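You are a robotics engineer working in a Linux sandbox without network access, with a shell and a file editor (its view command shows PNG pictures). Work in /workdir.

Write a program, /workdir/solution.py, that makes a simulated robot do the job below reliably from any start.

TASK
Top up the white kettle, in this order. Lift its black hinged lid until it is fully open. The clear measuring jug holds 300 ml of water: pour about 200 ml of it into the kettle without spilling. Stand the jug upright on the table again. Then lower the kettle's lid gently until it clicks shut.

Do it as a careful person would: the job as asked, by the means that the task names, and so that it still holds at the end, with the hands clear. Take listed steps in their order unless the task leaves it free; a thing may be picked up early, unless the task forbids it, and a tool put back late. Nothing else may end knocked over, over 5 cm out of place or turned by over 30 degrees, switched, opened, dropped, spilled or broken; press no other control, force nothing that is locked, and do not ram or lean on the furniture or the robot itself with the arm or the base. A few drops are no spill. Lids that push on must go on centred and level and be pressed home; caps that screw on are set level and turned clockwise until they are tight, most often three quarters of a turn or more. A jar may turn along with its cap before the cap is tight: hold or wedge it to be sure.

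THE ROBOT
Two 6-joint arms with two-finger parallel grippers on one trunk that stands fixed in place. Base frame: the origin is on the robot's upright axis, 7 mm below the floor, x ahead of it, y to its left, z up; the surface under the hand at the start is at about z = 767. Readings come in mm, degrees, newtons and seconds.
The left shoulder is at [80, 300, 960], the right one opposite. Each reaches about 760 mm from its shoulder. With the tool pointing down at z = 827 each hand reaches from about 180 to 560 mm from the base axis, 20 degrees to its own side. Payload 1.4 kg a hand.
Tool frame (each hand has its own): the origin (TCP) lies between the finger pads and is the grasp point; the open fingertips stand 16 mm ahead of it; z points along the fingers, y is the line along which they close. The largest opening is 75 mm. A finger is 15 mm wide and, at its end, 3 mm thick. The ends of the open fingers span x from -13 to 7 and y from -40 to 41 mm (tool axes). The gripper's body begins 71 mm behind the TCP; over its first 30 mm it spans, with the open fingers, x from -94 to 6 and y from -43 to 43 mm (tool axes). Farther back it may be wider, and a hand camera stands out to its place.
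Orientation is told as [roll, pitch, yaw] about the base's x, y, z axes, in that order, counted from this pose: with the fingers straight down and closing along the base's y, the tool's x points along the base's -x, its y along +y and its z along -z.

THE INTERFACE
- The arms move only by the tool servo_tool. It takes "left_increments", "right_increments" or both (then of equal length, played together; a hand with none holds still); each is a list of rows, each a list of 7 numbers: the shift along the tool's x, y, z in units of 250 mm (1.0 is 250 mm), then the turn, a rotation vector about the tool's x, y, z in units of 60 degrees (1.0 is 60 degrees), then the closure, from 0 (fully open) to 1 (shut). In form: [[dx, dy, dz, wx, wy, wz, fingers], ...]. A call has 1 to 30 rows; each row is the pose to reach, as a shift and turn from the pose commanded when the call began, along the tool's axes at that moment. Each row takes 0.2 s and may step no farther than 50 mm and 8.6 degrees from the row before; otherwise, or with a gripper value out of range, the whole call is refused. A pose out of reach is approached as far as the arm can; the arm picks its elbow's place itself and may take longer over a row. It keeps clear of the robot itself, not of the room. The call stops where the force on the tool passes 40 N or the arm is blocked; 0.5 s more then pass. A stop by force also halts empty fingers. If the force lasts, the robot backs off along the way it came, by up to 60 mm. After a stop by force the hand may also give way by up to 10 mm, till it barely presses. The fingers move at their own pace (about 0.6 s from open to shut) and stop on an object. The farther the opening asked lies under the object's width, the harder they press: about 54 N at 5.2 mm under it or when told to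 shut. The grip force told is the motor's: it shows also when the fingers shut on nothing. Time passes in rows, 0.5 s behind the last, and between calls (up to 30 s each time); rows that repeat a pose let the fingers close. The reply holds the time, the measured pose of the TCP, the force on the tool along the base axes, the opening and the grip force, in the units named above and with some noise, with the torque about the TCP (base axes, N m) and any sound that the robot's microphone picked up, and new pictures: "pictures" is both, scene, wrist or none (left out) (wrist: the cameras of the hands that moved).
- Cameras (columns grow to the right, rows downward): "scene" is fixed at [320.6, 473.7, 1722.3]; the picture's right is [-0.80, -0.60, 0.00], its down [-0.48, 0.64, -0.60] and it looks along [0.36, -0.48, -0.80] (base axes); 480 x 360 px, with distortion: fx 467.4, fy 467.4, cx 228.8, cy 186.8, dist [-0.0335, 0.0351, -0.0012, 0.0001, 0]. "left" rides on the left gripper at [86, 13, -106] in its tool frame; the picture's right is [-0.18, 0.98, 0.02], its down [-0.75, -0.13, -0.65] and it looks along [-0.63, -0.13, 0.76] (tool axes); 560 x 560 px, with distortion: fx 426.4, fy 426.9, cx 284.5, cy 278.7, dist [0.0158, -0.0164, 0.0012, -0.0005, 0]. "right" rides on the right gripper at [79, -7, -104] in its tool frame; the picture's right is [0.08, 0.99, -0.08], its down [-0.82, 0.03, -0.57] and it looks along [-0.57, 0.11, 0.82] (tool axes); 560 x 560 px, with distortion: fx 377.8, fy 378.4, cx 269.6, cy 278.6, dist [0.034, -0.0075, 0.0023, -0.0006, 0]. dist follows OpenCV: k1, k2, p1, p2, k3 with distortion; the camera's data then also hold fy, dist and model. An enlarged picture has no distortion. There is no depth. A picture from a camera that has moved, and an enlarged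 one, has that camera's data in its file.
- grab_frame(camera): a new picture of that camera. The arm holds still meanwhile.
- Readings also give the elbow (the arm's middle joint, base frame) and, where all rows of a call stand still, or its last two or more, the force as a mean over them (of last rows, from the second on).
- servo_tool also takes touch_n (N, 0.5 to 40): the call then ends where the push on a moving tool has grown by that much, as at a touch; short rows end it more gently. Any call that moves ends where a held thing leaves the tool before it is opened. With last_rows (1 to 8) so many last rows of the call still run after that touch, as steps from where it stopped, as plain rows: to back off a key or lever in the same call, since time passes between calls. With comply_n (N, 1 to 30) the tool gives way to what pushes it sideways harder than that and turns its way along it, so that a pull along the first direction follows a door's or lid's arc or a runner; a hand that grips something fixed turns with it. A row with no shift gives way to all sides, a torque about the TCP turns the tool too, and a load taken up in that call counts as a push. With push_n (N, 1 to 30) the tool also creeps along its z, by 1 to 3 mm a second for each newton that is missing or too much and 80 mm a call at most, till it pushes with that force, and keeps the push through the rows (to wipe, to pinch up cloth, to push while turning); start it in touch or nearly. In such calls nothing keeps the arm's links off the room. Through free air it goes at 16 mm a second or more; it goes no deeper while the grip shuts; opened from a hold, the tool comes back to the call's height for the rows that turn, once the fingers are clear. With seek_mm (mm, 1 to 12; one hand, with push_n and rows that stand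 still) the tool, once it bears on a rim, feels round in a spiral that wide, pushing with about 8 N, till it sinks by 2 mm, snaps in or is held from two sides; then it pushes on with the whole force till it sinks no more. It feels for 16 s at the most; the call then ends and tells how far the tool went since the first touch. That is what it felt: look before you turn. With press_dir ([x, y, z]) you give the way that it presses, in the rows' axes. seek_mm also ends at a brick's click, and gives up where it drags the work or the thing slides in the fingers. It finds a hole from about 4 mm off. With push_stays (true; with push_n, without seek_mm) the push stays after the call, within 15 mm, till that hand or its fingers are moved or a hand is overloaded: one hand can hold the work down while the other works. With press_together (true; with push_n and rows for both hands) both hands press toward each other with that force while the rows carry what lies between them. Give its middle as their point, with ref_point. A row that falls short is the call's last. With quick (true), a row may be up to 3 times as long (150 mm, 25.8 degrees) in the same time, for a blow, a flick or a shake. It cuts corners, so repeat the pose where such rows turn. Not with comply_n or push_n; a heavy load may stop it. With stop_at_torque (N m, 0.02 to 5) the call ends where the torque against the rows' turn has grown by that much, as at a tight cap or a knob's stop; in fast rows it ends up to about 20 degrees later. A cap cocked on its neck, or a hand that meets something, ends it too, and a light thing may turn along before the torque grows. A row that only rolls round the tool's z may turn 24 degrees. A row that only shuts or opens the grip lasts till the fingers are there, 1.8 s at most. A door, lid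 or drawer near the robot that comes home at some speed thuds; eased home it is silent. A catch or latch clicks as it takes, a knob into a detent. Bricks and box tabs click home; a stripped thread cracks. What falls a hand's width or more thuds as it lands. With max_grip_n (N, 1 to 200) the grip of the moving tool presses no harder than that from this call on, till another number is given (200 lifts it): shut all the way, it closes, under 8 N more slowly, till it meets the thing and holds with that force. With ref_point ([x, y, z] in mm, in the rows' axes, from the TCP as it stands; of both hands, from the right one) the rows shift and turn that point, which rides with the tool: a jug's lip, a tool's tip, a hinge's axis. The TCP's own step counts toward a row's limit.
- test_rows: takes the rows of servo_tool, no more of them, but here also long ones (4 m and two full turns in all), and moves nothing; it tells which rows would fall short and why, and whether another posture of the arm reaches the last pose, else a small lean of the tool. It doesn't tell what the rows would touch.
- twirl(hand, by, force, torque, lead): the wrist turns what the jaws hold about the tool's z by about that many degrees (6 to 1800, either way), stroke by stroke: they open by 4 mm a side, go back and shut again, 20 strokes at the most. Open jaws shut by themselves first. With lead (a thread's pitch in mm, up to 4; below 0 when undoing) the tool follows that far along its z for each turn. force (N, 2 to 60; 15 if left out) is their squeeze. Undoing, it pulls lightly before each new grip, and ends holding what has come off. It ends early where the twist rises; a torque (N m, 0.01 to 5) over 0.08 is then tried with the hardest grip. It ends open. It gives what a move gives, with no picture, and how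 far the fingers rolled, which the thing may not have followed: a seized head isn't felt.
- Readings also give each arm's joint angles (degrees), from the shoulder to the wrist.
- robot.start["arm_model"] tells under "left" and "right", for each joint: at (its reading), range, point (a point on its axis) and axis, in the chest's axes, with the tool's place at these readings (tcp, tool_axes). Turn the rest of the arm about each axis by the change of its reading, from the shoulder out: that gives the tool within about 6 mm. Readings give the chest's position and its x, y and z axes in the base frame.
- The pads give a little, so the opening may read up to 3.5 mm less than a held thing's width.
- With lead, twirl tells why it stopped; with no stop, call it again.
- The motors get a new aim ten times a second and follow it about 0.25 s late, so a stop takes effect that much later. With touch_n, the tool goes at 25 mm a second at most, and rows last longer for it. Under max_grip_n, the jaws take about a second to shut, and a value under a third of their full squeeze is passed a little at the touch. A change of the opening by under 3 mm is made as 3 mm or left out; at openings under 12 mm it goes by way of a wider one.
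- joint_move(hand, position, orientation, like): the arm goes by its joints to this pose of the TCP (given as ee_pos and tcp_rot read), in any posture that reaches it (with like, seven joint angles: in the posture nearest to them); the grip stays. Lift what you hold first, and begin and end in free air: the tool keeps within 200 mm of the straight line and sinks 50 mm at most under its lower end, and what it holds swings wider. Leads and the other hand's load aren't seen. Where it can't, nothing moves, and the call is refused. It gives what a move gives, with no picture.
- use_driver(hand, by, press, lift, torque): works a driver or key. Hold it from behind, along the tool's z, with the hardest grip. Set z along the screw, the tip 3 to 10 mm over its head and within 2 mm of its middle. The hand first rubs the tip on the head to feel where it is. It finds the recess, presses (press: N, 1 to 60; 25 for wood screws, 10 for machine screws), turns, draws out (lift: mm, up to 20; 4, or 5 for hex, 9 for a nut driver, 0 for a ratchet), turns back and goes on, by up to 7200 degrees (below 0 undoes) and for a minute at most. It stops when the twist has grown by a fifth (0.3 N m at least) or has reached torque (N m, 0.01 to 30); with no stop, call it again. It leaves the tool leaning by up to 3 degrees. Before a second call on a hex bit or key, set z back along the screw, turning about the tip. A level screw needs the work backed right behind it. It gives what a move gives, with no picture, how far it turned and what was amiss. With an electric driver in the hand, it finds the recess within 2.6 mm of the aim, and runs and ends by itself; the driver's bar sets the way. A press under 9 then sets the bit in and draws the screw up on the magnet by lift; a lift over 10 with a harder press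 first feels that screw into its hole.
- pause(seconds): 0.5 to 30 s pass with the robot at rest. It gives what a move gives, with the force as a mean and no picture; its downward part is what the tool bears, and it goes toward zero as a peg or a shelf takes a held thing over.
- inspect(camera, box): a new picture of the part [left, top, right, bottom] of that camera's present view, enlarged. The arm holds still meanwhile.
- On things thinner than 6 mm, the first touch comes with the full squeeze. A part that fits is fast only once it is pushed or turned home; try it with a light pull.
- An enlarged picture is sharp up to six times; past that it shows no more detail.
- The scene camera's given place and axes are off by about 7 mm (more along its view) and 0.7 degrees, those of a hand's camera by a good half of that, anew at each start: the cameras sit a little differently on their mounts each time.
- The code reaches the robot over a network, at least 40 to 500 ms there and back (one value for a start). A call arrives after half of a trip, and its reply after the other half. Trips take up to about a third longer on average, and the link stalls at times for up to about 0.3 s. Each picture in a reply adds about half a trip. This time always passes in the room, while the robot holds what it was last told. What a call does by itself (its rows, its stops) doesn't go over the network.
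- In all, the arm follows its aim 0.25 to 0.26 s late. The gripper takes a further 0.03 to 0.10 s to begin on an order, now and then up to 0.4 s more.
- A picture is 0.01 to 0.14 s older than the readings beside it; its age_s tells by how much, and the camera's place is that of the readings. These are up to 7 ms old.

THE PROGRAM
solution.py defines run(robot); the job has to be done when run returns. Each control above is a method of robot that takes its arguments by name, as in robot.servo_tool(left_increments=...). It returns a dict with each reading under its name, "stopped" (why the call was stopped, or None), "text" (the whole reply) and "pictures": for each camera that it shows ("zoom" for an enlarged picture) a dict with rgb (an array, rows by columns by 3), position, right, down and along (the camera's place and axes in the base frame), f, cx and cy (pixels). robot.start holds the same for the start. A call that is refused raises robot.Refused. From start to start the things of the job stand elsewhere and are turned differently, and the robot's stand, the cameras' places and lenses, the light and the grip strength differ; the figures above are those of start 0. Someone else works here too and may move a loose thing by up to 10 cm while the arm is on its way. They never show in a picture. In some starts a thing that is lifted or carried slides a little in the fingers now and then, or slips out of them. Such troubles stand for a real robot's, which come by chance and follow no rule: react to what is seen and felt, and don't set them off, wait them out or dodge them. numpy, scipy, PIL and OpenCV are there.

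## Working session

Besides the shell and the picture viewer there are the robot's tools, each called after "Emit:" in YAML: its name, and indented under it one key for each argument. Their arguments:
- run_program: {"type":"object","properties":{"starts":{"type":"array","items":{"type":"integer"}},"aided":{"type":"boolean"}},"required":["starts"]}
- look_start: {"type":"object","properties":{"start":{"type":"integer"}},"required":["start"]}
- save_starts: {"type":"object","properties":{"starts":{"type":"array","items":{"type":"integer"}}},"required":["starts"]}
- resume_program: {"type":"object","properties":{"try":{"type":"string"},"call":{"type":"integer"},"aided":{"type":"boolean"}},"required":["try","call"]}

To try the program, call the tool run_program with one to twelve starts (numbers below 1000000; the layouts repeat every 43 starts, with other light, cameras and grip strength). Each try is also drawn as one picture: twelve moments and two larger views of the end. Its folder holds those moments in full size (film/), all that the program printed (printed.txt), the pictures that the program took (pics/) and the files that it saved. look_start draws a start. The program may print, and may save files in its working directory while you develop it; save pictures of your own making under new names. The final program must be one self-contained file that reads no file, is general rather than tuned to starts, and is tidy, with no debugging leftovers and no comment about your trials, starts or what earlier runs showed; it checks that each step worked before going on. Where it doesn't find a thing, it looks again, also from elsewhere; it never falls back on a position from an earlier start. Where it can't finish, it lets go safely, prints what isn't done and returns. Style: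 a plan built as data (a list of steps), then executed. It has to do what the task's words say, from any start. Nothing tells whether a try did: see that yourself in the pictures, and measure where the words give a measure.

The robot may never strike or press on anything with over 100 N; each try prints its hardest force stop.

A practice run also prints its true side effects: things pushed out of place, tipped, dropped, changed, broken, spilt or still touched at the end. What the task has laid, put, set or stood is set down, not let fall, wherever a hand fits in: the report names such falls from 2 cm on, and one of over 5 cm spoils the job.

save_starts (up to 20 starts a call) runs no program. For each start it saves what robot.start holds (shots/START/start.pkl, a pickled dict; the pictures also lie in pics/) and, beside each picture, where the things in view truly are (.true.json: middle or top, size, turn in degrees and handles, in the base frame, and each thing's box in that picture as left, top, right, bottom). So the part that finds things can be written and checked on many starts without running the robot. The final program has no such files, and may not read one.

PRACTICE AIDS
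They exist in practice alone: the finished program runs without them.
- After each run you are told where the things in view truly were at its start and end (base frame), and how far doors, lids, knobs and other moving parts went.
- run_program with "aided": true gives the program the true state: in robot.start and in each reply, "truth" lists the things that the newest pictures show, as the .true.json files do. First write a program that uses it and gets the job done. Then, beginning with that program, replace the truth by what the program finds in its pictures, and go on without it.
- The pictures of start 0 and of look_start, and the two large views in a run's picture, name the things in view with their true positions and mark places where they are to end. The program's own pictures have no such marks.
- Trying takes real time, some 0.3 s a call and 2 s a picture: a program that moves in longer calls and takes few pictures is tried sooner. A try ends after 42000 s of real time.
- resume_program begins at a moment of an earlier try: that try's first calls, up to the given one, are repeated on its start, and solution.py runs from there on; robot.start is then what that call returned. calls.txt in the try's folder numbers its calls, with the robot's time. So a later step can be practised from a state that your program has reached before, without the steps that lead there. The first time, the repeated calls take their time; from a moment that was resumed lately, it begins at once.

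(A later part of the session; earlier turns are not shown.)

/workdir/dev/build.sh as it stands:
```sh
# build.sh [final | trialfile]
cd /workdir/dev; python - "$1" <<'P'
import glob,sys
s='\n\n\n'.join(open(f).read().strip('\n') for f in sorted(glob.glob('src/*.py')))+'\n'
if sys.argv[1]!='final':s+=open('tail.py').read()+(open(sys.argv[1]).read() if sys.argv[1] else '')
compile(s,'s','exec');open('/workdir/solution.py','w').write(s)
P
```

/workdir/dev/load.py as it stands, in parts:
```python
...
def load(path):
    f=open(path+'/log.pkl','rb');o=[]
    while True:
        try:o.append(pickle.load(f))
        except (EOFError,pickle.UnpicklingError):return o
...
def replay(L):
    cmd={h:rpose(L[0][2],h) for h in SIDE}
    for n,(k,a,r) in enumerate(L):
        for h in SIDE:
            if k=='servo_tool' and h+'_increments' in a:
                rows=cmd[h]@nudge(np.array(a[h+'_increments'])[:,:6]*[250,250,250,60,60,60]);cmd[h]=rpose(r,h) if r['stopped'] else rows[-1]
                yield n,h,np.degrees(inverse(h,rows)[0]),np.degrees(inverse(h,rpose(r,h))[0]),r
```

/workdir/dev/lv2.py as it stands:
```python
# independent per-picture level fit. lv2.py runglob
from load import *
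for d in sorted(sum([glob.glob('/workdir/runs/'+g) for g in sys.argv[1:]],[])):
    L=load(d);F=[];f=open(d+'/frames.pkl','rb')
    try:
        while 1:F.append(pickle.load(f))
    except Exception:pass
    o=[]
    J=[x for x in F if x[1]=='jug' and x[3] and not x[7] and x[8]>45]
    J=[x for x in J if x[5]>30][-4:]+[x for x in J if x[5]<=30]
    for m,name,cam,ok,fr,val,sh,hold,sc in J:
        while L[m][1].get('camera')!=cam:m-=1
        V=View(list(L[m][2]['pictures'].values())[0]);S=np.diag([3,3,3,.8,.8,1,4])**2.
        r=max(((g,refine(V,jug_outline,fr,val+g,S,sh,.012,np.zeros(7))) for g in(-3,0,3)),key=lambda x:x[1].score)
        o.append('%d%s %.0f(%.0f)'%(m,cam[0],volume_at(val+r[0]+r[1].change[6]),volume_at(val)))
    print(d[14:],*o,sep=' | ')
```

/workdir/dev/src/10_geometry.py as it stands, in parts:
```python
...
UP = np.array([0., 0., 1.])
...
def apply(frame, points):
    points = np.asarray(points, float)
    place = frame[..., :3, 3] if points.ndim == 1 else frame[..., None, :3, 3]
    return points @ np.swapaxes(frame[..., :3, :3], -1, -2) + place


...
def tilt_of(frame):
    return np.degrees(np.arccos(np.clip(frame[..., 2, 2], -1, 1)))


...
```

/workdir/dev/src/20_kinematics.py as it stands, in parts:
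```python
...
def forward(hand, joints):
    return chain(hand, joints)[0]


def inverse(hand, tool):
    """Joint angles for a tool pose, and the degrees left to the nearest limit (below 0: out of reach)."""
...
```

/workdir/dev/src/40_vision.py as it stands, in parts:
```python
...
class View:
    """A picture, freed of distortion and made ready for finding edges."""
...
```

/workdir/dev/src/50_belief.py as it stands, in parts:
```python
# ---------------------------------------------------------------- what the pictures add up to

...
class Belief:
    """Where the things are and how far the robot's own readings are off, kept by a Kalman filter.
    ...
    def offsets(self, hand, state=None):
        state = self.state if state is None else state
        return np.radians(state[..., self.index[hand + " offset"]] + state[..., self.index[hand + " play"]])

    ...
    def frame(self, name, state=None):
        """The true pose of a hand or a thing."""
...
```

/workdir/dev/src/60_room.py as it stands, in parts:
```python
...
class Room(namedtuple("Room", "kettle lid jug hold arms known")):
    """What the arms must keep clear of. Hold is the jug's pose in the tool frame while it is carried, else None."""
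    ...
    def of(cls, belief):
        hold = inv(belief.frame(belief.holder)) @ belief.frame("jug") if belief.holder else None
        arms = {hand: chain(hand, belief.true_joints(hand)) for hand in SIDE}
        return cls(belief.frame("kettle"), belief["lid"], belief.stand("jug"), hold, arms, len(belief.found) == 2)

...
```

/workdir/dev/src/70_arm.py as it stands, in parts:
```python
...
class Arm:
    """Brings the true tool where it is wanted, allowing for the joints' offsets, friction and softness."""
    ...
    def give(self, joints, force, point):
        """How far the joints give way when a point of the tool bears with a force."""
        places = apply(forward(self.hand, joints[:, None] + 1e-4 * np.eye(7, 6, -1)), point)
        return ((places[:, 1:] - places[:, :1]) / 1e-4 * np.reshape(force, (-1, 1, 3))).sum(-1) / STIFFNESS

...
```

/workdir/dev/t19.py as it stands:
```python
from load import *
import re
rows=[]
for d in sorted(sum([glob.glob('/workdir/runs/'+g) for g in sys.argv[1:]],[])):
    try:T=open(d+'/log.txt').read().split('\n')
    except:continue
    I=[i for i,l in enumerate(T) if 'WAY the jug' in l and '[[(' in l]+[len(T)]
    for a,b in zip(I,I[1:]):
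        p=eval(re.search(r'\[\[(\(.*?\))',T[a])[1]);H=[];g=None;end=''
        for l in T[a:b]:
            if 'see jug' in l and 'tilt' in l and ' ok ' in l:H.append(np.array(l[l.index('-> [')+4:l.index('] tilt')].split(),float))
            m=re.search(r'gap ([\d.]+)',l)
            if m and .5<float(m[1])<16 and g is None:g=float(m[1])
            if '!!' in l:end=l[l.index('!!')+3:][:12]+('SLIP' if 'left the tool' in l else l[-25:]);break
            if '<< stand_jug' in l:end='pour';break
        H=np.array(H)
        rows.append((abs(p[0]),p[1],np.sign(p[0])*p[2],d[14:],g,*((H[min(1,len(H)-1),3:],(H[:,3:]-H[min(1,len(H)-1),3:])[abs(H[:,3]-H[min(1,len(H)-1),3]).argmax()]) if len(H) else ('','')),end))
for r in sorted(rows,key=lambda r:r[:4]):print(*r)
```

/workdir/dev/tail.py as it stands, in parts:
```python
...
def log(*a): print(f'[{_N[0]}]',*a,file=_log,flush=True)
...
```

```bash
cd /workdir/dev && bash build.sh && python -c "print([(s,s%43) for s in (729328,259918,520589,677150,4300,4307,4309,4313,4321,4338)])"
```

```text
[(729328, 5), (259918, 26), (520589, 31), (677150, 29), (4300, 0), (4307, 7), (4309, 9), (4313, 13), (4321, 21), (4338, 38)]
```

Emit:
run_program:
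  starts: [729328,259918,677150,4300,4307,4309,4313,4321,4338]

```text
start 729328: the program ran to its end; ended at 381 s after 180 calls; force stops 0; side effects: none; picture: runs/042_start729328/film.png
truly, at the start (base frame, mm): kettle lid middle [497.0, 306.0, 952.0], turned to -0.0 degrees (shut 0.0, open 82.0); measuring jug middle [535.0, -26.0, 826.0], turned 167.0 degrees; kettle middle [490.0, 279.0, 851.0], turned -105.0 degrees; tea table top top [801.0, -481.0, 754.0], turned 4.0 degrees; kettle switch middle [390.0, 280.0, 775.0], turned to -0.0 degrees (shut 0.0, open 14.0); microfibre cloth middle [699.0, -449.0, 756.0], its own corners [[522.0, -292.0, 757.0], [543.0, -615.0, 758.0], [866.0, -600.0, 757.0], [845.0, -277.0, 756.0]], 100% lying open; kettle base middle [698.0, 301.0, 765.0], turned -123.0 degrees
truly, at the end (base frame, mm): kettle lid middle [500.0, 305.0, 952.0], turned to -0.0 degrees (shut 0.0, open 82.0); measuring jug middle [516.0, -21.0, 826.0], turned 87.0 degrees; kettle middle [491.0, 278.0, 851.0], turned -106.0 degrees; tea table top top [801.0, -481.0, 754.0], turned 4.0 degrees; kettle switch middle [392.0, 282.0, 775.0], turned to 0.0 degrees (shut 0.0, open 14.0)
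truly, parts that move: kettle lid turns from 0 (shut) to 82 (open) degrees: -0 at the start, -0 to 82 on the way, -0 at the end; kettle switch turns from 0 (shut) to 14 (open) degrees: -0 at the start, -0 to -0 on the way, 0 at the end; spray bottle trigger turns from 0 (shut) to 20 (open) degrees: -0 at the start, -0 to -0 on the way, -0 at the end
pour, and stand the jug: the left arm is at the end of its reach
Poured 208 of 286 ml; the jug stands and the lid is shut.

start 259918: the program ran to its end; ended at 337 s after 169 calls; force stops 0; side effects: none; picture: runs/042_start259918/film.png
truly, at the start (base frame, mm): kettle lid middle [538.0, 192.0, 955.0], turned to -0.0 degrees (shut 0.0, open 82.0); measuring jug middle [538.0, -176.0, 829.0], turned 179.0 degrees; kettle middle [530.0, 166.0, 854.0], turned -107.0 degrees; tea table top top [691.0, -516.0, 756.0], turned -2.0 degrees; kettle switch middle [430.0, 170.0, 778.0], turned to -0.0 degrees (shut 0.0, open 14.0); microfibre cloth middle [593.0, -474.0, 759.0], its own corners [[433.0, -300.0, 760.0], [421.0, -623.0, 761.0], [744.0, -641.0, 759.0], [755.0, -318.0, 759.0]], 100% lying open
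truly, at the end (base frame, mm): kettle lid middle [541.0, 190.0, 955.0], turned to -0.0 degrees (shut 0.0, open 82.0); measuring jug middle [446.0, -64.0, 829.0], turned -38.0 degrees; kettle middle [531.0, 163.0, 854.0], turned -109.0 degrees; tea table top top [691.0, -516.0, 756.0], turned -2.0 degrees
truly, parts that move: kettle lid turns from 0 (shut) to 82 (open) degrees: -0 at the start, -0 to 82 on the way, -0 at the end; kettle switch turns from 0 (shut) to 14 (open) degrees: -0 at the start, -0 to -0 on the way, 0 at the end; spray bottle trigger turns from 0 (shut) to 20 (open) degrees: -0 at the start, -0 to -0 on the way, -0 at the end
lift the lid: the check doesn't hold yet
Poured 214 of 283 ml; the jug stands and the lid is shut.

start 677150: the program ran to its end; ended at 275 s after 138 calls; force stops 0; side effects: none; picture: runs/042_start677150/film.png
truly, at the start (base frame, mm): kettle lid middle [435.0, 202.0, 951.0], turned to -0.0 degrees (shut 0.0, open 82.0); measuring jug middle [636.0, -74.0, 825.0], turned -6.0 degrees; kettle middle [457.0, 185.0, 850.0], turned -38.0 degrees; kettle switch middle [417.0, 94.0, 774.0], turned to -0.0 degrees (shut 0.0, open 14.0); microfibre cloth middle [586.0, -410.0, 755.0], its own corners [[417.0, -244.0, 756.0], [422.0, -567.0, 757.0], [745.0, -569.0, 755.0], [740.0, -246.0, 755.0]], 100% lying open; kettle base middle [778.0, 387.0, 764.0], turned -103.0 degrees; spray bottle trigger middle [819.0, 24.0, 994.0], turned to -0.0 degrees (shut 0.0, open 20.0)
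truly, at the end (base frame, mm): kettle lid middle [441.0, 198.0, 951.0], turned to -0.0 degrees (shut 0.0, open 82.0); measuring jug middle [562.0, -5.0, 825.0], turned 53.0 degrees; kettle middle [463.0, 181.0, 850.0], turned -38.0 degrees; tea table top top [686.0, -447.0, 752.0], turned 1.0 degrees
truly, parts that move: kettle lid turns from 0 (shut) to 82 (open) degrees: -0 at the start, -0 to 82 on the way, -0 at the end; kettle switch turns from 0 (shut) to 14 (open) degrees: -0 at the start, -0 to -0 on the way, 0 at the end; spray bottle trigger turns from 0 (shut) to 20 (open) degrees: -0 at the start, -0 to -0 on the way, -0 at the end
Poured 178 of 283 ml; the jug stands and the lid is shut.

start 4300: the program ran to its end; ended at 314 s after 149 calls; force stops 0; side effects: none; picture: runs/042_start4300/film.png
truly, at the start (base frame, mm): kettle lid middle [698.0, 213.0, 965.0], turned to -0.0 degrees (shut 0.0, open 82.0); measuring jug middle [737.0, -100.0, 839.0], turned -86.0 degrees; kettle middle [722.0, 198.0, 865.0], turned -32.0 degrees; tea table top top [693.0, -575.0, 767.0], turned -4.0 degrees; microfibre cloth middle [596.0, -529.0, 770.0], its own corners [[444.0, -347.0, 770.0], [418.0, -670.0, 772.0], [739.0, -703.0, 770.0], [766.0, -380.0, 770.0]], 100% lying open; kettle switch middle [691.0, 103.0, 789.0], turned to -0.0 degrees (shut 0.0, open 14.0)
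truly, at the end (base frame, mm): kettle lid middle [701.0, 213.0, 965.0], turned to -0.0 degrees (shut 0.0, open 82.0); measuring jug middle [564.0, 25.0, 839.0], turned -13.0 degrees; kettle middle [724.0, 198.0, 865.0], turned -33.0 degrees; tea table top top [693.0, -575.0, 767.0], turned -4.0 degrees
truly, parts that move: kettle lid turns from 0 (shut) to 82 (open) degrees: -0 at the start, -0 to 82 on the way, -0 at the end; kettle switch turns from 0 (shut) to 14 (open) degrees: -0 at the start, -0 to -0 on the way, 0 at the end; spray bottle trigger turns from 0 (shut) to 20 (open) degrees: -0 at the start, -0 to -0 on the way, -0 at the end
Poured 183 of 288 ml; the jug stands and the lid is shut.

start 4307: the program ran to its end; ended at 389 s after 210 calls; force stops 0; side effects: none; picture: runs/042_start4307/film.png
truly, at the start (base frame, mm): kettle lid middle [621.0, 300.0, 949.0], turned to -0.0 degrees (shut 0.0, open 82.0); measuring jug middle [766.0, -74.0, 823.0], turned 33.0 degrees; kettle middle [593.0, 299.0, 848.0], turned -177.0 degrees; kettle switch middle [565.0, 395.0, 773.0], turned to -0.0 degrees (shut 0.0, open 14.0); microfibre cloth middle [604.0, -391.0, 753.0], its own corners [[427.0, -235.0, 754.0], [450.0, -558.0, 756.0], [772.0, -541.0, 754.0], [749.0, -219.0, 754.0]], 100% lying open
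truly, at the end (base frame, mm): kettle lid middle [627.0, 306.0, 949.0], turned to -0.0 degrees (shut 0.0, open 82.0); measuring jug middle [565.0, 24.0, 823.0], turned -57.0 degrees; kettle middle [599.0, 307.0, 848.0], turned -180.0 degrees
truly, parts that move: kettle lid turns from 0 (shut) to 82 (open) degrees: -0 at the start, -0 to 82 on the way, -0 at the end; kettle switch turns from 0 (shut) to 14 (open) degrees: -0 at the start, -0 to -0 on the way, 0 at the end; spray bottle trigger turns from 0 (shut) to 20 (open) degrees: -0 at the start, -0 to -0 on the way, -0 at the end
Poured 209 of 281 ml; the jug stands and the lid is shut.

start 4309: the program ran to its end; ended at 335 s after 180 calls; force stops 0; side effects: none; picture: runs/042_start4309/film.png
truly, at the start (base frame, mm): kettle lid middle [588.0, 167.0, 960.0], turned to -0.0 degrees (shut 0.0, open 82.0); measuring jug middle [722.0, -94.0, 834.0], turned -99.0 degrees; kettle middle [571.0, 189.0, 860.0], turned 130.0 degrees; tea table top top [725.0, -501.0, 762.0], turned 4.0 degrees; kettle switch middle [630.0, 269.0, 784.0], turned to -0.0 degrees (shut 0.0, open 14.0); microfibre cloth middle [624.0, -468.0, 765.0], its own corners [[448.0, -309.0, 765.0], [466.0, -632.0, 767.0], [789.0, -621.0, 765.0], [771.0, -298.0, 765.0]], 100% lying open
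truly, at the end (base frame, mm): kettle lid middle [586.0, 173.0, 960.0], turned to -0.0 degrees (shut 0.0, open 82.0); measuring jug middle [590.0, -5.0, 834.0], turned -77.0 degrees; kettle middle [570.0, 195.0, 860.0], turned 128.0 degrees; tea table top top [725.0, -501.0, 762.0], turned 4.0 degrees
truly, parts that move: kettle lid turns from 0 (shut) to 82 (open) degrees: -0 at the start, -0 to 82 on the way, -0 at the end; kettle switch turns from 0 (shut) to 14 (open) degrees: -0 at the start, -0 to -0 on the way, 0 at the end; spray bottle trigger turns from 0 (shut) to 20 (open) degrees: -0 at the start, -0 to -0 on the way, -0 at the end
Poured 206 of 284 ml; the jug stands and the lid is shut.

start 4313: the program ran to its end; ended at 291 s after 142 calls; force stops 0; side effects: none; picture: runs/042_start4313/film.png
truly, at the start (base frame, mm): kettle lid middle [576.0, 252.0, 949.0], turned to -0.0 degrees (shut 0.0, open 82.0); measuring jug middle [733.0, -65.0, 823.0], turned 117.0 degrees; kettle middle [580.0, 224.0, 848.0], turned -80.0 degrees; tea table top top [764.0, -416.0, 750.0], turned 7.0 degrees; kettle switch middle [489.0, 183.0, 772.0], turned to -0.0 degrees (shut 0.0, open 14.0); microfibre cloth middle [661.0, -389.0, 753.0], its own corners [[477.0, -240.0, 754.0], [513.0, -562.0, 755.0], [835.0, -532.0, 753.0], [798.0, -211.0, 753.0]], 100% lying open
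truly, at the end (base frame, mm): kettle lid middle [576.0, 251.0, 949.0], turned to -0.0 degrees (shut 0.0, open 82.0); measuring jug middle [538.0, 60.0, 823.0], turned 98.0 degrees; kettle middle [581.0, 224.0, 848.0], turned -80.0 degrees; tea table top top [764.0, -416.0, 750.0], turned 7.0 degrees
truly, parts that move: kettle lid turns from 0 (shut) to 82 (open) degrees: -0 at the start, -0 to 82 on the way, -0 at the end; kettle switch turns from 0 (shut) to 14 (open) degrees: -0 at the start, -0 to -0 on the way, 0 at the end; spray bottle trigger turns from 0 (shut) to 20 (open) degrees: -0 at the start, -0 to -0 on the way, -0 at the end
Poured 205 of 282 ml; the jug stands and the lid is shut.

start 4321: the program ran to its end; ended at 316 s after 142 calls; force stops 0; side effects: none; picture: runs/042_start4321/film.png
truly, at the start (base frame, mm): kettle lid middle [449.0, 167.0, 962.0], turned to -0.0 degrees (shut 0.0, open 82.0); measuring jug middle [724.0, 14.0, 836.0], turned 61.0 degrees; kettle middle [454.0, 140.0, 861.0], turned -78.0 degrees; kettle switch middle [365.0, 96.0, 785.0], turned to -0.0 degrees (shut 0.0, open 14.0); microfibre cloth middle [634.0, -423.0, 766.0], its own corners [[462.0, -261.0, 767.0], [474.0, -585.0, 768.0], [797.0, -579.0, 766.0], [785.0, -255.0, 766.0]], 100% lying open; kettle base middle [791.0, 386.0, 775.0], turned -103.0 degrees
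truly, at the end (base frame, mm): kettle lid middle [447.0, 160.0, 962.0], turned to -0.0 degrees (shut 0.0, open 82.0); measuring jug middle [521.0, -88.0, 836.0], turned 64.0 degrees; kettle middle [454.0, 133.0, 861.0], turned -75.0 degrees
truly, parts that move: kettle lid turns from 0 (shut) to 82 (open) degrees: -0 at the start, -0 to 82 on the way, -0 at the end; kettle switch turns from 0 (shut) to 14 (open) degrees: -0 at the start, -0 to -0 on the way, 0 at the end; spray bottle trigger turns from 0 (shut) to 20 (open) degrees: -0 at the start, -0 to -0 on the way, -0 at the end
Poured 197 of 284 ml; the jug stands and the lid is shut.

start 4338: the program ran to its end; ended at 287 s after 139 calls; force stops 0; side effects: none; picture: runs/042_start4338/film.png
truly, at the start (base frame, mm): kettle lid middle [467.0, 240.0, 964.0], turned to -0.0 degrees (shut 0.0, open 82.0); measuring jug middle [743.0, -111.0, 838.0], turned 102.0 degrees; kettle middle [493.0, 231.0, 863.0], turned -18.0 degrees; tea table top top [708.0, -525.0, 765.0], turned -1.0 degrees; microfibre cloth middle [609.0, -485.0, 768.0], its own corners [[446.0, -314.0, 769.0], [440.0, -637.0, 770.0], [763.0, -649.0, 768.0], [769.0, -326.0, 768.0]], 100% lying open; kettle switch middle [486.0, 132.0, 787.0], turned to -0.0 degrees (shut 0.0, open 14.0)
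truly, at the end (base frame, mm): kettle lid middle [475.0, 236.0, 964.0], turned to -0.0 degrees (shut 0.0, open 82.0); measuring jug middle [609.0, -25.0, 838.0], turned 82.0 degrees; kettle middle [501.0, 227.0, 863.0], turned -18.0 degrees; tea table top top [708.0, -525.0, 765.0], turned -1.0 degrees
truly, parts that move: kettle lid turns from 0 (shut) to 82 (open) degrees: -0 at the start, -0 to 82 on the way, -0 at the end; kettle switch turns from 0 (shut) to 14 (open) degrees: -0 at the start, -0 to -0 on the way, 0 at the end; spray bottle trigger turns from 0 (shut) to 20 (open) degrees: -0 at the start, -0 to -0 on the way, -0 at the end
Poured 185 of 287 ml; the jug stands and the lid is shut.
```

```bash
cd /workdir/dev && python t18.py '042*'; python t19.py '042*'; python lv2.py '042*'; grep -n -B22 -A6 '!!' ../runs/042_start729328/log.txt | cut -c1-220 | head -60
```

```text
042_start259918  282.6   69.5   75.4   75.1   -0.1    2.3   68.5 poured 214 95 [(13.0, 133), (13.3, 133)]
042_start4300   288.3   71.6   73.9   74.7   -1.0    2.8  105.2 poured 183 74 [(18.2, 113), (18.1, 113)]
042_start4307   281.0   74.5   74.7   75.2    1.3    2.5   71.5 poured 209 121 [(14.5, 157), (13.7, 157)]
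042_start4309   283.4   70.8   75.9   75.0    0.5    2.4   77.6 poured 206 92 [(14.7, 128), (14.5, 128)]
042_start4313   282.6   71.4   76.6   75.1   -0.3    2.4   76.9 poured 206 68 [(14.7, 109), (14.4, 109)]
042_start4321   284.2   70.1   76.4   75.0    0.4    3.2   87.6 poured 197 70 [(16.9, 108), (15.8, 108)]
042_start4338   287.5   70.9   74.7   74.7    0.4    2.6  102.9 poured 185 69 [(18.7, 107), (17.8, 107)]
042_start677150  283.4   71.9   74.0   75.0    0.5    2.3  105.2 poured 178 68 [(19.0, 105), (18.1, 105)]
042_start729328  285.8   66.5   76.4   74.9   -0.2    3.0   77.6 poured 208 108 [(14.3, 147), (14.5, 147)]
[2] [75.4] [85.9 -9.1] 10.8
[1] [70.8] [85.9  1. ] 13.9
[1, 2] [70.8 75.4] [ 85.9  -1.8 -11. ] 10.3
[0, 2] [284.3  75.4] [85.9  3.4 -6.8] 7.7
[2, 5] [75.4  2.6] [ 85.9 -10.9  18.2] 9.4
[1, 2, 5] [70.8 75.4  2.6] [ 85.9  -0.9 -11.6  16.5] 9.3
40 30 -1 042_start677150 3.4 [ 5.4 -3.   6.9] [ 6.9  0.3 -2.6] pour
40 30 -1 042_start729328 3.4 [ 1.7 -1.6  4.6] [12.7 -2.8  0.5] pour
40 30 1 042_start259918 4.9 [-0.4  0.1 -6.5] [ 0.6  0.  -0.2] 
40 45 -1 042_start4309 6.3 [ 0.3  0.1 -3.5] [-0.5  0.3  0. ] pour
40 45 -1 042_start4313 8.0 [1.1 1.4 9.4] [-6.3 -0.2  4. ] pour
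40 45 -1 042_start4321 6.6 [-1.2 -1.2  5.5] [-1.1  0.1 -0.3] pour
40 58 1 042_start729328 9.0 [-0.7 -0.9 -2.2] [-8.9  0.5 12.1] pour Setbackat the end of its reach')
40 65 -1 042_start4338 8.4 [-1.2 -0.9  4.5] [-0.4  0.  -0.3] 
55 45 -1 042_start4300 7.3 [-0.7 -1.1  1.2] [0.3 0.1 0.8] pour
55 45 1 042_start729328 7.0 [-0.7 -1.4  3.1] [0.4 0.2 0.4] 
70 30 -1 042_start259918 4.9 [-0.1  1.   3.2] [ 1.7  0.2 -0.1] pour
70 30 -1 042_start4307 5.8 [0.5 0.6 0.2] [ 2.8  0.4 -2. ] pour
70 70 -1 042_start4321 6.1 [-0.2  0.   8.7] [ 0.2 -0.2  0. ] 
100 65 -1 042_start4307 10.6 [-2.   0.4 -0.9] [-1.1 -0.2 -0.1] 
115 45 -1 042_start677150 5.5 [  1.7   1.1 -11. ] [0.3 0.  0.2] 
130 30 -1 042_start4307 3.5 [ 0.5  0.5 -3.6] [-0.6  0.2 -0.3] 
130 45 1 042_start4338 6.0 [ 0.   0.7 -6.9] [ 0.7  0.  -1. ] pour
130 65 1 042_start4309 5.0 [-2.8  0.2  6.4] [0.2 0.2 0.4] 
145 65 1 042_start4313 4.6 [ 0.2 -2.   3.3] [0.1 0.2 0.7] 
145 70 1 042_start4300 4.5 [-0.7 -1.5 -1.5] [-0.3 -0.1 -0.4] 
042_start259918 | 91s 279(282) | 92l 283(282) | 94s 265(282) | 95l 291(283) | 132l 68(66) | 133s 83(68)
042_start4300 | 68l 308(288) | 70s 290(288) | 71l 284(288) | 74l 295(288) | 112l 85(106) | 113s 98(105)
042_start4307 | 117s 274(281) | 118l 291(281) | 120s 272(281) | 121l 291(281) | 156l 78(78) | 157s 63(72)
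042_start4309 | 85r 282(284) | 88s 286(284) | 89l 285(284) | 91s 280(284) | 127l 79(79) | 128s 74(77)
042_start4313 | 61r 283(283) | 64s 278(283) | 65l 289(282) | 67s 277(282) | 108l 80(79) | 109s 50(77)
042_start4321 | 66s 280(284) | 67l 284(284) | 69s 280(284) | 70l 297(284) | 107l 97(96) | 108s 70(88)
042_start4338 | 62r 299(287) | 65s 280(287) | 66l 291(287) | 68s 277(287) | 106l 109(110) | 107s 88(103)
042_start677150 | 64s 277(283) | 65l 284(283) | 67s 277(283) | 68l 295(283) | 104l 110(112) | 105s 84(105)
042_start729328 | 104s 289(285) | 105l 284(285) | 107s 288(285) | 108l 290(286) | 146l 79(76) | 147s 80(78)
49-[39] l t87 [538.  24. 925.] miss [ 0.1 -1.7  1.8] [-0.  -0.2 -0.1 -0.1 -0.4 -0.1] gap 40.3
50-[40]  see jug scene ok 0.49/88 0.48/88 [-0.3 -0.2  0.   0.  -0.1  0.  -0. ] -> [561.4 -28.6 168.1] 40.9
51-[41]  see jug left ok 0.32/24 0.32/24 [-4.1  0.7  2.9 -0.   0.1  0.4 -0. ] -> [562.1 -29.1 168.1] 40.9
52-[42] l t91 [538.  24. 883.] miss [ 0.3 -0.4  0. ] [ 0.1 -0.5  0.9 -1.  -0.3  0.1] gap 40.3
53-[44] l t95 [538.  24. 922.] miss [ 0.2  1.  -3.9] [ 0.1  0.4 -0.   0.1  0.  -0.5] gap 9.0
54-[46]  see jug left ok 0.30/26 0.30/26 [ 2.9 -4.6 -0.4 -1.  -0.  -3.1 -0. ] -> [ 2.7 -1.7  0.4 -0.7 -1.  -3. ] tilt 1.3
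55-[46]  see jug scene ok 0.43/50 [ 0.5 -1.1 -0.4  0.2  0.2  1.5 -0. ] -> [ 3.2 -0.7  0.3 -0.7 -0.9 -2.2] tilt 1.2
56-[46] << take_jug cpu5  tab 753.8
57-[46] >> aim_jug
58-[46] WAY the kettle's mouth 0.7 left [40]
59-[48] l t114 [ 491.  491. 1039.] miss [-1.4 -0.8 -1.1] [-0.1 -0.1  0.1  0.4  0.1  0.4] gap 5.6
60-[50]  see jug left ok 0.38/32 0.36/30 [-0.1 -0.  -0.2  0.2  0.   0.4  0. ] -> [ 2.2  0.5 -0.6 -9.6 -0.4  9.9] tilt 29.1
61-[50]  see jug scene ok 0.33/17 [-0.7  0.2  1.  -0.1 -0.3 -0.   0. ] -> [ 2.2  0.3 -0.3 -9.5 -0.4  9.9] tilt 29.2
62-[51]  see kettle scene ok 0.53/45 0.53/45 [ 0.3  0.1 -0.2  0.6  0.5 -0.1  0. ] -> [509.8 308.1 255. ] 82.3
63-[52]  see kettle left NO 0.54/24 0.55/25 [-2.3  0.4 -0.5 -0.3  0.6 -0.1 -0. ] -> [509.8 308.1 255. ] 82.3
64-[53] l t120 [ 519.  431. 1066.] miss [-1.4 -0.7  0.2] [-0.  -0.2  0.2  0.2 -0.1 -0. ] gap 5.6
65-[54]  see kettle left ok 0.39/30 0.40/30 [ 0.6 -3.2 -2.2 -0.7 -0.1 -0.3  0. ] -> [509.6 308.  254.9] 82.3
66-[56]  see jug left ok 0.32/28 0.26/22 [ 0.4 -0.7 -0.1  0.3 -0.   0.8  0. ] -> [ 2.3  0.5 -0.5 -9.3 -0.4 10.5] tilt 50.5
67-[56]  see jug scene ok 0.34/34 [ 1.1 -0.1 -0.6  0.3 -0.1 -0.1 -0. ] -> [ 2.4  0.5 -0.6 -9.3 -0.3 10.5] tilt 50.6
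68-[57] l t124 [ 519.  431. 1065.] miss [-0.  0.  1.] [-0.   0.2 -0.6  0.4  0.   0.2] gap 5.6
69-[57] << aim_jug cpu8  tab 753.5
70-[57] >> pour
71:[57] !! pour Setback('the left arm is at the end of its reach')
72-[57] << pour cpu0  tab 753.5
73-[57] >> recover
74-[57] >> stand_jug
75-[58] WAY the table 0.0 left [array([562., -29., 168.])]
76-[61] l t145 [539.  22. 921.] miss [1.7 1.1 1.2] [ 0.3 -0.  -0.3  0.1 -0.3  0.1] gap 5.0
77-[63]  see jug left ok 0.33/26 0.31/26 [-6.6 -5.6 -1.5 -1.9  2.7  1.   0. ] -> [  2.5   0.2  -1.3 -12.5  -0.5  11.4] tilt 3.2
```

```bash
cd /workdir/dev && awk '/>> lift_lid/{f=1} />> bring_jug/{f=0} f' ../runs/042_start259918/log.txt | cut -c1-200
```

```text
[10] >> lift_lid
[10] WAY the lid 1.1 left [45, -1, 45]
[11] l t28 [ 398.  282. 1072.] miss [-1.6  0.2 -4.3] [ 0.1  0.   0.7 -0.1 -0.2 -0.2] gap 74.9
[12]  see kettle scene ok 0.57/143 0.57/143 [-0.  -0.2 -0.4 -0.2 -0.   0.1 -0.3] -> [542.3 188.9 254. ] -2.3
[13]  see kettle left ok 0.56/143 0.56/143 [-9.2 -2.3  0.1 -0.8 -0.2  1.8  0.9] -> [544.2 190.6 254. ] -1.8
[14] l t34 [ 400.  211. 1102.] miss [ 1.3  1.  -1.8] [ 0.1  0.3 -0.  -0.1  0.2  0.1] gap 74.9
[15]  see kettle scene ok 0.58/145 0.58/145 [ 0.  -0.1 -0.2 -0.2 -0.   0.  -0.4] -> [544.4 190.6 254. ] -2.0
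[16]  see kettle left ok 0.60/159 0.60/159 [ 1.5 -0.8 -0.5  0.4 -0.8 -0.5  1.1] -> [543.9 192.9 253.9] -1.5
[17] l t38 [ 391.  311. 1046.] miss [ 0.   0.  -2.4] [-0.   0.1  0.3 -0.3  0.2 -0. ] gap 74.9
[18]  see kettle scene ok 0.57/143 0.57/143 [ 0.  -0.  -0.1 -0.2 -0.  -0.  -0.4] -> [544.1 192.9 253.9] -1.7
[19]  see kettle left ok 0.55/143 0.56/146 [-4.8 -6.3 -5.7 -1.   0.3 -0.3  0.9] -> [539.7 194.1 253.5] -1.4
[20] l t41 [ 543.  243. 1015.] miss [3.8 1.2 1.6] [ 0.   0.3 -0.8 -0.3  0.2  0.3] gap 74.9
[21]  see kettle scene ok 0.50/105 0.50/105 [ 0.2  0.1 -0.2 -0.3 -0.2 -0.1  0. ] -> [539.9 194.2 253.5] -1.4
[22]  see kettle left ok 0.24/32 0.28/36 [-0.5 -0.9  3.   0.2  0.8 -0.1  0.1] -> [539.9 194.1 253.5] -1.4
[23] l t44 [539. 229. 997.] miss [-0.1  0.1 -3. ] [-0.   0.4 -0.1  0.3  0.2 -0.1] gap 74.9
[24] l t45 [539. 229. 997.] miss [-0.6 -1.8 -2.3] [-0.1  0.1  0.5 -0.6 -0.2 -0.5] gap 74.9
[25] l t52 [542. 238. 987.] miss [ 4.9  7.8 10. ] [ 0.8 -1.1 -0.5 -0.6  1.   1.2] gap 74.7
[26] l t55 [ 535.  214. 1023.] miss [ 0.8  1.1 -4.1] [ 0.1  0.6 -0.1  0.1 -0.1  0.3] gap 74.9
[27] l t59 [ 511.  135. 1074.] miss [-0.1 -0.9 -1.5] [-0.  -0.   0.6 -0.7 -0.2 -0.3] gap 60.5
[28] l t61 [ 528.  191. 1087.] miss [0.8 0.4 0.1] [ 0.  -0.1  0.2 -0.5  0.1 -0. ] gap 60.5
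[28] << lift_lid cpu4  tab 760.0
[29] l t64 [ 391.  303. 1058.] miss [-0.6  0.3 -2.5] [ 0.  -0.1  0.6 -0.4  0.2 -0.1] gap 72.5
[31]  see kettle left ok 0.55/143 0.55/144 [-0.4  1.6 -1.5 -0.2  0.  -1.6 -2.2] -> [541.7 193.7 251.9] -0.2
[31]  see kettle scene ok 0.53/135 0.54/136 [ 1.7  0.4  0.2 -0.3 -0.1  0.  -0.9] -> [541.5 192.7 251.9] -0.7
[31] >> recover
[32] l t67 [ 391.  303. 1056.] miss [ 0.2  0.2 -0.2] [ 0.   0.1 -0.  -0.  -0.   0. ] gap 72.5
[34] l t70 [ 391.  303. 1101.] miss [ 0.5  0.5 -0.6] [ 0.   0.3 -0.2  0.2  0.1  0. ] gap 72.5
[35] l t76 [ 255.  308. 1186.] miss [-2.   0.5 -0.6] [-0.1 -0.6  0.4 -0.1  0.2 -0.2] gap 72.5
[35] >> find_things
[37]  see kettle scene ok 0.54/138 0.54/138 [ 0.5 -0.8  0.2 -0.2  0.  -0.1 -4.3] -> [541.7 192.2 251.9] -2.2
[39]  see jug scene ok 0.48/101 0.48/100 [ 1.9  0.8  0.4  0.4  0.  -0.5 -0.1] -> [ 556.4 -177.6  179.5] 40.2
[39] << find_things cpu5  tab 759.8
[39] << recover cpu5  tab 759.8
[40] l t83 [ 405.  245. 1098.] miss [-0.5 -0.5 -4.4] [-0.2  0.3  0.5 -0.   0.2 -0.2] gap 72.5
[42]  see kettle left ok 0.61/161 0.61/163 [ 5.3  1.4  1.2  0.5 -0.6 -0.1 -2.9] -> [540.5 192.1 251.9] -0.8
[42]  see kettle scene ok 0.54/139 0.54/139 [-0.5  0.   0.  -0.2 -0.  -0.  -0.7] -> [540.6 192.2 251.9] -1.3
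[42] >> turn_kettle
[42] WAY the kettle 2.1 None []
[42] << turn_kettle cpu0  tab 759.5
[42] >> lift_lid
[42] WAY the lid 1.4 left [45, -1, 45]
[43] l t90 [ 392.  301. 1058.] miss [ 0.3 -0.3 -0.7] [-0.1  0.2 -0.1  0.   0.2 -0.1] gap 72.5
[44]  see kettle scene ok 0.54/137 0.54/137 [-0.3  0.   0.1 -0.2 -0.  -0.  -0.5] -> [540.6 192.2 251.9] -1.5
[45]  see kettle left ok 0.55/142 0.55/143 [-1.5 -1.4 -0.9 -0.3 -0.  -0.1  0.7] -> [540.4 192.7 251.8] -1.2
[46] l t93 [ 545.  242. 1015.] miss [ 2.1 -0.3  0.7] [-0.1  0.3 -0.4 -0.2  0.  -0.3] gap 72.5
[47]  see kettle scene ok 0.46/96 0.47/97 [ 0.1  0.2  0.  -0.3 -0.2 -0.1 -0. ] -> [540.5 192.6 251.8] -1.2
[48]  see kettle left ok 0.28/39 0.28/39 [-1.3 -0.8  1.5 -0.1  0.8  0.2 -0.2] -> [540.6 192.5 251.9] -1.3
[49] l t96 [541. 227. 997.] miss [ 0.1 -0.3 -3.2] [ 0.   0.6 -0.2  0.2 -0.3  0.1] gap 72.5
[50] l t103 [544. 236. 987.] miss [ 1.7  2.5 10. ] [ 0.3 -0.9 -0.4 -1.2  0.   0.2] gap 74.9
[51] l t106 [ 536.  213. 1023.] miss [ 0.7  0.9 -2.4] [ 0.1  0.2  0.2 -0.2  0.2  0. ] gap 75.1
[52] l t110 [ 510.  134. 1073.] miss [ 4.5  7.1 -1.7] [ 0.7  0.   0.2 -0.5  0.9  0.4] gap 61.4
[53] l t112 [ 533.  198. 1087.] miss [ 0.8 -0.1  0.3] [-0.  -0.1  0.2 -0.5  0.  -0.3] gap 61.4
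[53] << lift_lid cpu2  tab 759.7
[54] l t115 [ 392.  301. 1058.] miss [-0.9  0.6 -0.8] [ 0.1 -0.1  0.3  0.   0.   0.1] gap 74.3
[56]  see kettle left ok 0.61/181 0.62/181 [-1.   1.9 -2.1 -1.1  0.  -1.9 -1.2] -> [543.9 192.1 249.9] 80.8
[56]  see kettle scene ok 0.52/144 0.52/143 [-0.3 -0.2  2.4 -0.4  0.4 -0.   0.5] -> [543.8 191.9 249.9] 81.1
```

```bash
cd /workdir/dev && cat t18.py; python t18.py '0[34][0-9]*' | cut -c1-90; grep -h -E "WAY|>> (bring|take)" ../runs/042_start729328/log.txt
```

```text
from load import *
import re
R=[]
for d in sorted(sum([glob.glob('/workdir/runs/'+g) for g in sys.argv[1:]],[])):
    try:T=open(d+'/log.txt').read().split('\n')
    except:continue
    lv=lambda l:float(l.split()[-1]) if re.search('see jug .* ok',l) and 'tilt' not in l else None
    num=lambda x:int(re.match(r'\[(\d+)',x)[1])
    for i,l in enumerate(T):
        if '<< pour' in l and '!!' not in T[i-1]:
            v0=[(lv(x),num(x)) for x in T[:i] if lv(x)][-1];nx=([k for k in range(i,len(T)) if '>> pour' in T[k]]+[len(T)])[0];v1=[(lv(x),num(x)) for x in T[i:nx] if lv(x)]
            j=max(k for k in range(i) if '>> pour' in T[k])
            M=[num(x) for x in T[j:i] if ' miss ' in x]
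            if len(M)!=3 or not v1:continue
            L=load(d);st=pickle.load(open(d+f'/state{num(l)}.pkl','rb'));B=Belief(st[4]);vars(B).update(st[1]);h=st[3];tl=[];ro=[]
            for n in M[:2]:
                B.moved(h,read_tool(L[n][2],h));F=B.frame('jug');tl.append(tilt_of(F));ro.append(np.degrees(np.arcsin(F[2,1])))
            tt=[L[m][2].get('time_s',np.nan) for m in M]
            r=[volume_at(v0[0]),*tl,tilt_keeping(volume_at(v0[0])-200)+3,ro[1],tt[1]-tt[0],volume_at(v1[-1][0])]
            R.append(r);print(d[14:].ljust(14),' '.join('%6.1f'%x for x in r),'poured %.0f'%(r[0]-r[6]),v0[1],v1[:2])
R=np.array(R)
for cols in ([2],[1],[1,2],[0,2],[2,5],[1,2,5]):
    A=np.c_[np.ones(len(R)),R[:,cols]-R[:,cols].mean(0)];x=np.linalg.lstsq(A,R[:,6],rcond=None)[0];print(cols,R[:,cols].mean(0).round(1),x.round(2),(A@x-R[:,6]).std().round(1))
032_start12     283.4   71.6   73.9   75.0    0.8    3.3   86.8 poured 197 68 [(16.3, 104)
032_start16     302.2   70.9   71.7   73.7   -0.9    3.2   93.7 poured 208 61 [(16.7, 99),
032_start19     289.1   71.2   73.9   74.6   -0.6    3.0   99.8 poured 189 43 [(17.8, 78),
032_start23     294.8   70.4   74.3   74.2    0.2    3.7  107.5 poured 187 49 [(18.7, 84),
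032_start8      285.0   72.4   73.1   74.9    0.7    3.1   96.0 poured 189 68 [(17.1, 102)
033_start26     292.4   71.1   74.2   74.4    0.9    2.7   99.8 poured 193 96 [(17.4, 135)
033_start28     281.8   71.7   76.0   75.2    0.3    2.9   78.4 poured 203 57 [(14.8, 94),
033_start30     287.5   71.0   74.9   74.7   -0.7    3.0   99.1 poured 188 74 [(17.8, 107)
033_start35     285.8   71.2   75.4   74.9   -0.7    2.7   80.7 poured 205 86 [(15.3, 122)
033_start36     288.3   70.6   75.8   74.7    0.3    2.4   81.4 poured 207 42 [(15.0, 77)]
033_start37     309.5   69.1   74.3   73.1    0.3    2.4   92.2 poured 217 91 [(16.4, 123)
033_start39     285.8   71.3   74.2   74.9    0.4    3.3  105.2 poured 181 68 [(18.1, 103)
033_start41     305.4   68.0   77.3   73.4   -0.1    2.9   51.8 poured 254 96 [(11.3, 134)
034_start63     307.9   69.6   73.8   73.3   -0.1    2.9  110.6 poured 197 76 [(17.5, 111)
034_start65     282.6   71.3   76.6   75.1   -0.4    4.4   55.6 poured 227 68 [(11.3, 101)
034_start68     295.6   70.5   75.5   74.1   -0.5    2.6   89.1 poured 207 43 [(16.1, 79),
034_start70     285.8   71.7   75.3   74.9   -1.1    2.5   92.9 poured 193 44 [(16.6, 82),
034_start74     289.9   70.7   75.2   74.6    1.0    2.7   93.7 poured 196 63 [(16.7, 103)
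034_start75     283.4   72.1   75.5   75.0   -1.8    2.9   76.1 poured 207 43 [(14.2, 80),
034_start76     281.0   71.0   75.9   75.2    0.6    4.3   71.5 poured 209 41 [(14.1, 78),
034_start83     289.1   71.8   74.7   74.6    0.4    3.4   96.0 poured 193 45 [(17.4, 82),
034_start85     278.5   71.1   76.7   75.4   -0.7    3.1   57.1 poured 221 42 [(12.1, 75),
036_start259918  283.4   70.0   76.7   75.0   -0.0    2.5   70.0 poured 213 121 [(13.9, 16
036_start520589  281.8   70.8   76.0   75.2   -1.1    2.8   70.8 poured 211 71 [(13.6, 105
037_start677150  284.2   72.3   74.2   75.0   -0.8    2.4   97.5 poured 187 67 [(17.8, 106
042_start259918  282.6   69.5   75.4   75.1   -0.1    2.3   68.5 poured 214 95 [(13.0, 133
042_start4300   288.3   71.6   73.9   74.7   -1.0    2.8  105.2 poured 183 74 [(18.2, 113)
042_start4307   281.0   74.5   74.7   75.2    1.3    2.5   71.5 poured 209 121 [(14.5, 157
042_start4309   283.4   70.8   75.9   75.0    0.5    2.4   77.6 poured 206 92 [(14.7, 128)
042_start4313   282.6   71.4   76.6   75.1   -0.3    2.4   76.9 poured 206 68 [(14.7, 109)
042_start4321   284.2   70.1   76.4   75.0    0.4    3.2   87.6 poured 197 70 [(16.9, 108)
042_start4338   287.5   70.9   74.7   74.7    0.4    2.6  102.9 poured 185 69 [(18.7, 107)
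042_start677150  283.4   71.9   74.0   75.0    0.5    2.3  105.2 poured 178 68 [(19.0, 105
042_start729328  285.8   66.5   76.4   74.9   -0.2    3.0   77.6 poured 208 108 [(14.3, 14
[2] [75.1] [86.1 -9.8] 10.2
[1] [70.9] [86.1  2. ] 15.2
[1, 2] [70.9 75.1] [ 86.1  -1.1 -10.2] 10.1
[0, 2] [288.   75.1] [86.1  0.1 -9.5] 10.1
[2, 5] [75.1  2.9] [86.1 -9.8 -3.6] 10.0
[1, 2, 5] [70.9 75.1  2.9] [ 86.1  -1.1 -10.2  -3.6] 9.9
[10] WAY the kettle 3.3 None []
[10] WAY the lid 2.7 left [60, -1, 45]
[30] >> bring_jug
[32] WAY the jug 5.4 None []
[32] >> take_jug
[32] WAY the jug 5.4 left [[(-40, 58, -1)]]
[46] WAY the kettle's mouth 0.7 left [40]
[58] WAY the table 0.0 left [array([562., -29., 168.])]
[77] >> bring_jug
[79] WAY the jug 5.4 left [[(-55, 45, -1)], array([516., -32.,  88.])]
[102] >> take_jug
[102] WAY the jug 1.8 left [[(40, 30, -1)]]
[113] WAY the kettle's mouth 1.9 left [-60]
[132] WAY the table 0.0 left [array([521., -34.,  88.])]
[147] WAY the lid 2.7 left [60, -1, 45]
[162] WAY the knob 0.0 left [110, 70]
```

```bash
cd /workdir/dev && cat > t23.py <<'E'
from load import *
import re
np.set_printoptions(precision=1,suppress=True,linewidth=220)
R=[]
for d in sorted(sum([glob.glob('/workdir/runs/'+g) for g in sys.argv[1:]],[])):
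    try:T=open(d+'/log.txt').read().split('\n')
    except:continue
    num=lambda x:int(re.match(r'\[(\d+)',x)[1])
    for i,l in enumerate(T):
        if '<< pour' in l and '!!' not in T[i-1]:
            j=max(k for k in range(i) if '>> pour' in T[k])
            M=[num(x) for x in T[j:i] if ' miss ' in x]
            if len(M)!=3:continue
            L=load(d);st=pickle.load(open(d+f'/state{num(l)}.pkl','rb'));B=Belief(st[4]);vars(B).update(st[1]);h=st[3]
            hold=Room.of(B).hold;off=B.offsets(h)
            P={n:(c[-1],q) for n,hh,c,q,r in replay(L) if n in M[:2]}
            (c0,q0),(c1,q1)=P[M[0]],P[M[1]]
            v=View(L[M[0]+1][2]['pictures'][h]);qp=np.degrees(inverse(h,v.frame@inv(B.mounts[h]))[0])
            tl=lambda q:tilt_of(forward(h,np.radians(q)+off)@hold)
            S=tl(q0+np.eye(6))-tl(q0)
            A=Arm.__new__(Arm);A.hand=h;g=np.degrees(A.give(np.radians(q0)[None],UP,apply(hold,(2,0,48)))[0])
            print(d[14:].ljust(16),'S',S,'dc',c1-c0,'dq-dc',(q1-q0)-(c1-c0),'| cmd %.1f act %.1f pic %.1f sag/N %.1f'%(tl(c1)-tl(c0),tl(q1)-tl(q0),tl(qp)-tl(q0),S@g),'t %.1f %.1f'%(tl(q0),tl(q1)))
            R.append([tl(c1)-tl(c0),tl(q1)-tl(q0),S@g])
R=np.array(R);A=np.c_[np.ones(len(R)),R[:,0],R[:,2]];x=np.linalg.lstsq(A,R[:,1],rcond=None)[0];print(x.round(2).tolist(),(A@x-R[:,1]).std(),(R[:,1]-R[:,0]).std())
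E
python t23.py '034*' '042*'
```

```text
034_start63      S [ 0.   0.2  0.2  0.2 -0.8 -0.6] dc [ 1.6  1.3 -1.2  1.5 -3.6 -0.5] dq-dc [-0.  -0.2 -0.2 -0.5 -0.5 -0.5] | cmd 3.6 act 4.2 pic 0.0 sag/N 0.7 t 69.6 73.8
034_start65      S [ 0.   0.3  0.3  0.3 -0.9 -0.5] dc [ 1.   0.6  0.8 -0.8 -4.3 -1. ] dq-dc [ 0.1 -0.4  0.5 -1.2 -1.1 -0.4] | cmd 4.3 act 5.3 pic -0.1 sag/N 0.9 t 71.2 76.5
034_start68      S [0.  0.1 0.1 0.1 0.9 0.4] dc [-1.   0.3  2.1 -2.7  3.9  1.5] dq-dc [ 0.  -0.3 -0.1 -0.9  1.1  0.6] | cmd 3.9 act 5.0 pic -0.0 sag/N 1.0 t 70.4 75.5
034_start70      S [ 0.  -0.1 -0.1 -0.1 -0.2  0.6] dc [-0.6  1.3  1.3 -6.8 -1.5  5.1] dq-dc [ 0.  -0.5  0.1 -1.2  0.6 -0. ] | cmd 3.8 act 3.6 pic 0.0 sag/N 0.3 t 71.6 75.3
034_start74      S [ 0.   0.5  0.5  0.5 -0.8 -0.5] dc [ 1.1  1.9 -1.5  1.9 -3.7  0.3] dq-dc [ 0.1 -0.1 -0.3 -0.3 -1.1  0.1] | cmd 3.9 act 4.5 pic -0.0 sag/N 0.8 t 70.7 75.2
034_start75      S [ 0.  -0.3 -0.3 -0.3 -0.3  0.5] dc [-0.6  0.9  1.1 -4.9 -1.   3.4] dq-dc [ 0.1 -0.6 -0.4 -0.9  0.1 -0.3] | cmd 3.0 act 3.4 pic -0.0 sag/N 0.8 t 72.1 75.5
034_start76      S [ 0.   0.7  0.7  0.7 -0.7 -0.6] dc [ 0.9  2.9 -2.   3.5 -2.8  1.6] dq-dc [ 0.1 -0.5  0.1 -0.3 -1.5 -0.4] | cmd 4.0 act 4.9 pic -0.0 sag/N 1.0 t 71.1 76.0
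034_start83      S [ 0.  -0.1 -0.1 -0.1 -0.2  0.3] dc [-0.6  2.2  1.1 -9.7 -1.   6.5] dq-dc [ 0.1 -0.4 -0.1 -0.7  0.8 -0.2] | cmd 3.1 act 2.9 pic -0.1 sag/N 0.2 t 71.8 74.7
034_start85      S [ 0.  -0.  -0.  -0.  -0.8 -0.6] dc [ 2.1  1.8  0.7 -0.5 -5.2 -1. ] dq-dc [ 0.1 -1.7  0.2 -1.2 -0.9 -0.6] | cmd 4.4 act 5.7 pic -0.1 sag/N 0.9 t 71.1 76.7
042_start259918  S [ 0.  -1.  -1.  -1.   0.   0.2] dc [ 0.2  1.6  2.6 -8.4  1.  -1.2] dq-dc [ 0.  -0.6 -0.4 -1.1 -0.4 -0.2] | cmd 3.9 act 5.9 pic -0.0 sag/N 2.3 t 69.5 75.5
042_start4300    S [ 0.  -0.2 -0.2 -0.2 -0.4  0.5] dc [-0.2  0.5  0.3 -3.4 -0.4  3.3] dq-dc [ 0.1 -0.3 -0.2 -1.1 -0.3 -0.4] | cmd 2.1 act 2.4 pic 0.0 sag/N 0.6 t 71.6 73.9
042_start4307    S [ 0.  -0.5 -0.5 -0.5  0.2 -0.2] dc [ 0.3 -1.6 -1.1  2.5 -1.  -1.6] dq-dc [ 0.1  1.2  1.1 -2.3  0.5  0.6] | cmd 0.0 act 0.2 pic -0.0 sag/N 1.2 t 74.5 74.7
042_start4309    S [ 0.  -0.8 -0.8 -0.8  0.1 -0.6] dc [ 0.7  0.3  2.1 -4.4  0.2 -2.5] dq-dc [ 0.1 -0.  -0.4 -2.2 -0.3 -0.2] | cmd 3.0 act 5.1 pic 0.0 sag/N 2.1 t 70.8 75.9
042_start4313    S [ 0.  -1.  -1.  -1.  -0.   0.6] dc [-0.8 -0.9  2.4 -3.5  2.4  1.9] dq-dc [-0.1 -0.1 -0.4 -1.7  0.1  0. ] | cmd 3.0 act 5.2 pic 0.0 sag/N 2.7 t 71.4 76.6
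042_start4321    S [ 0.  -0.8 -0.8 -0.8 -0.   0.6] dc [-1.   0.7  3.3 -7.3  0.6  2.2] dq-dc [ 0.2  0.1 -0.1 -2.7 -0.3  0.4] | cmd 3.9 act 6.3 pic 0.1 sag/N 2.1 t 70.1 76.4
042_start4338    S [0.  0.6 0.6 0.6 0.8 0.5] dc [-0.7  1.6 -0.2  1.1  2.3 -1. ] dq-dc [ 0.   0.1 -0.3  0.3  1.3  0.1] | cmd 2.7 act 3.8 pic -0.0 sag/N 1.1 t 70.9 74.7
042_start677150  S [ 0.   0.1  0.1  0.1 -0.1  0.6] dc [-1.   2.   1.7 -6.9  0.7  4.3] dq-dc [-0.  -0.6 -0.2  0.   0.3  0.2] | cmd 2.0 act 2.1 pic -0.1 sag/N 0.0 t 71.9 74.0
042_start729328  S [ 0.  -1.  -1.  -1.   0.   0.6] dc [  1.4   3.5   5.9 -16.5  -4.3  -1.7] dq-dc [ 0.1 -1.7 -0.4 -1.5 -0.4  0. ] | cmd 6.1 act 9.8 pic 0.0 sag/N 2.6 t 66.5 76.4
[-1.06, 1.25, 1.07] 0.2727942099672288 1.0290109496985191
```

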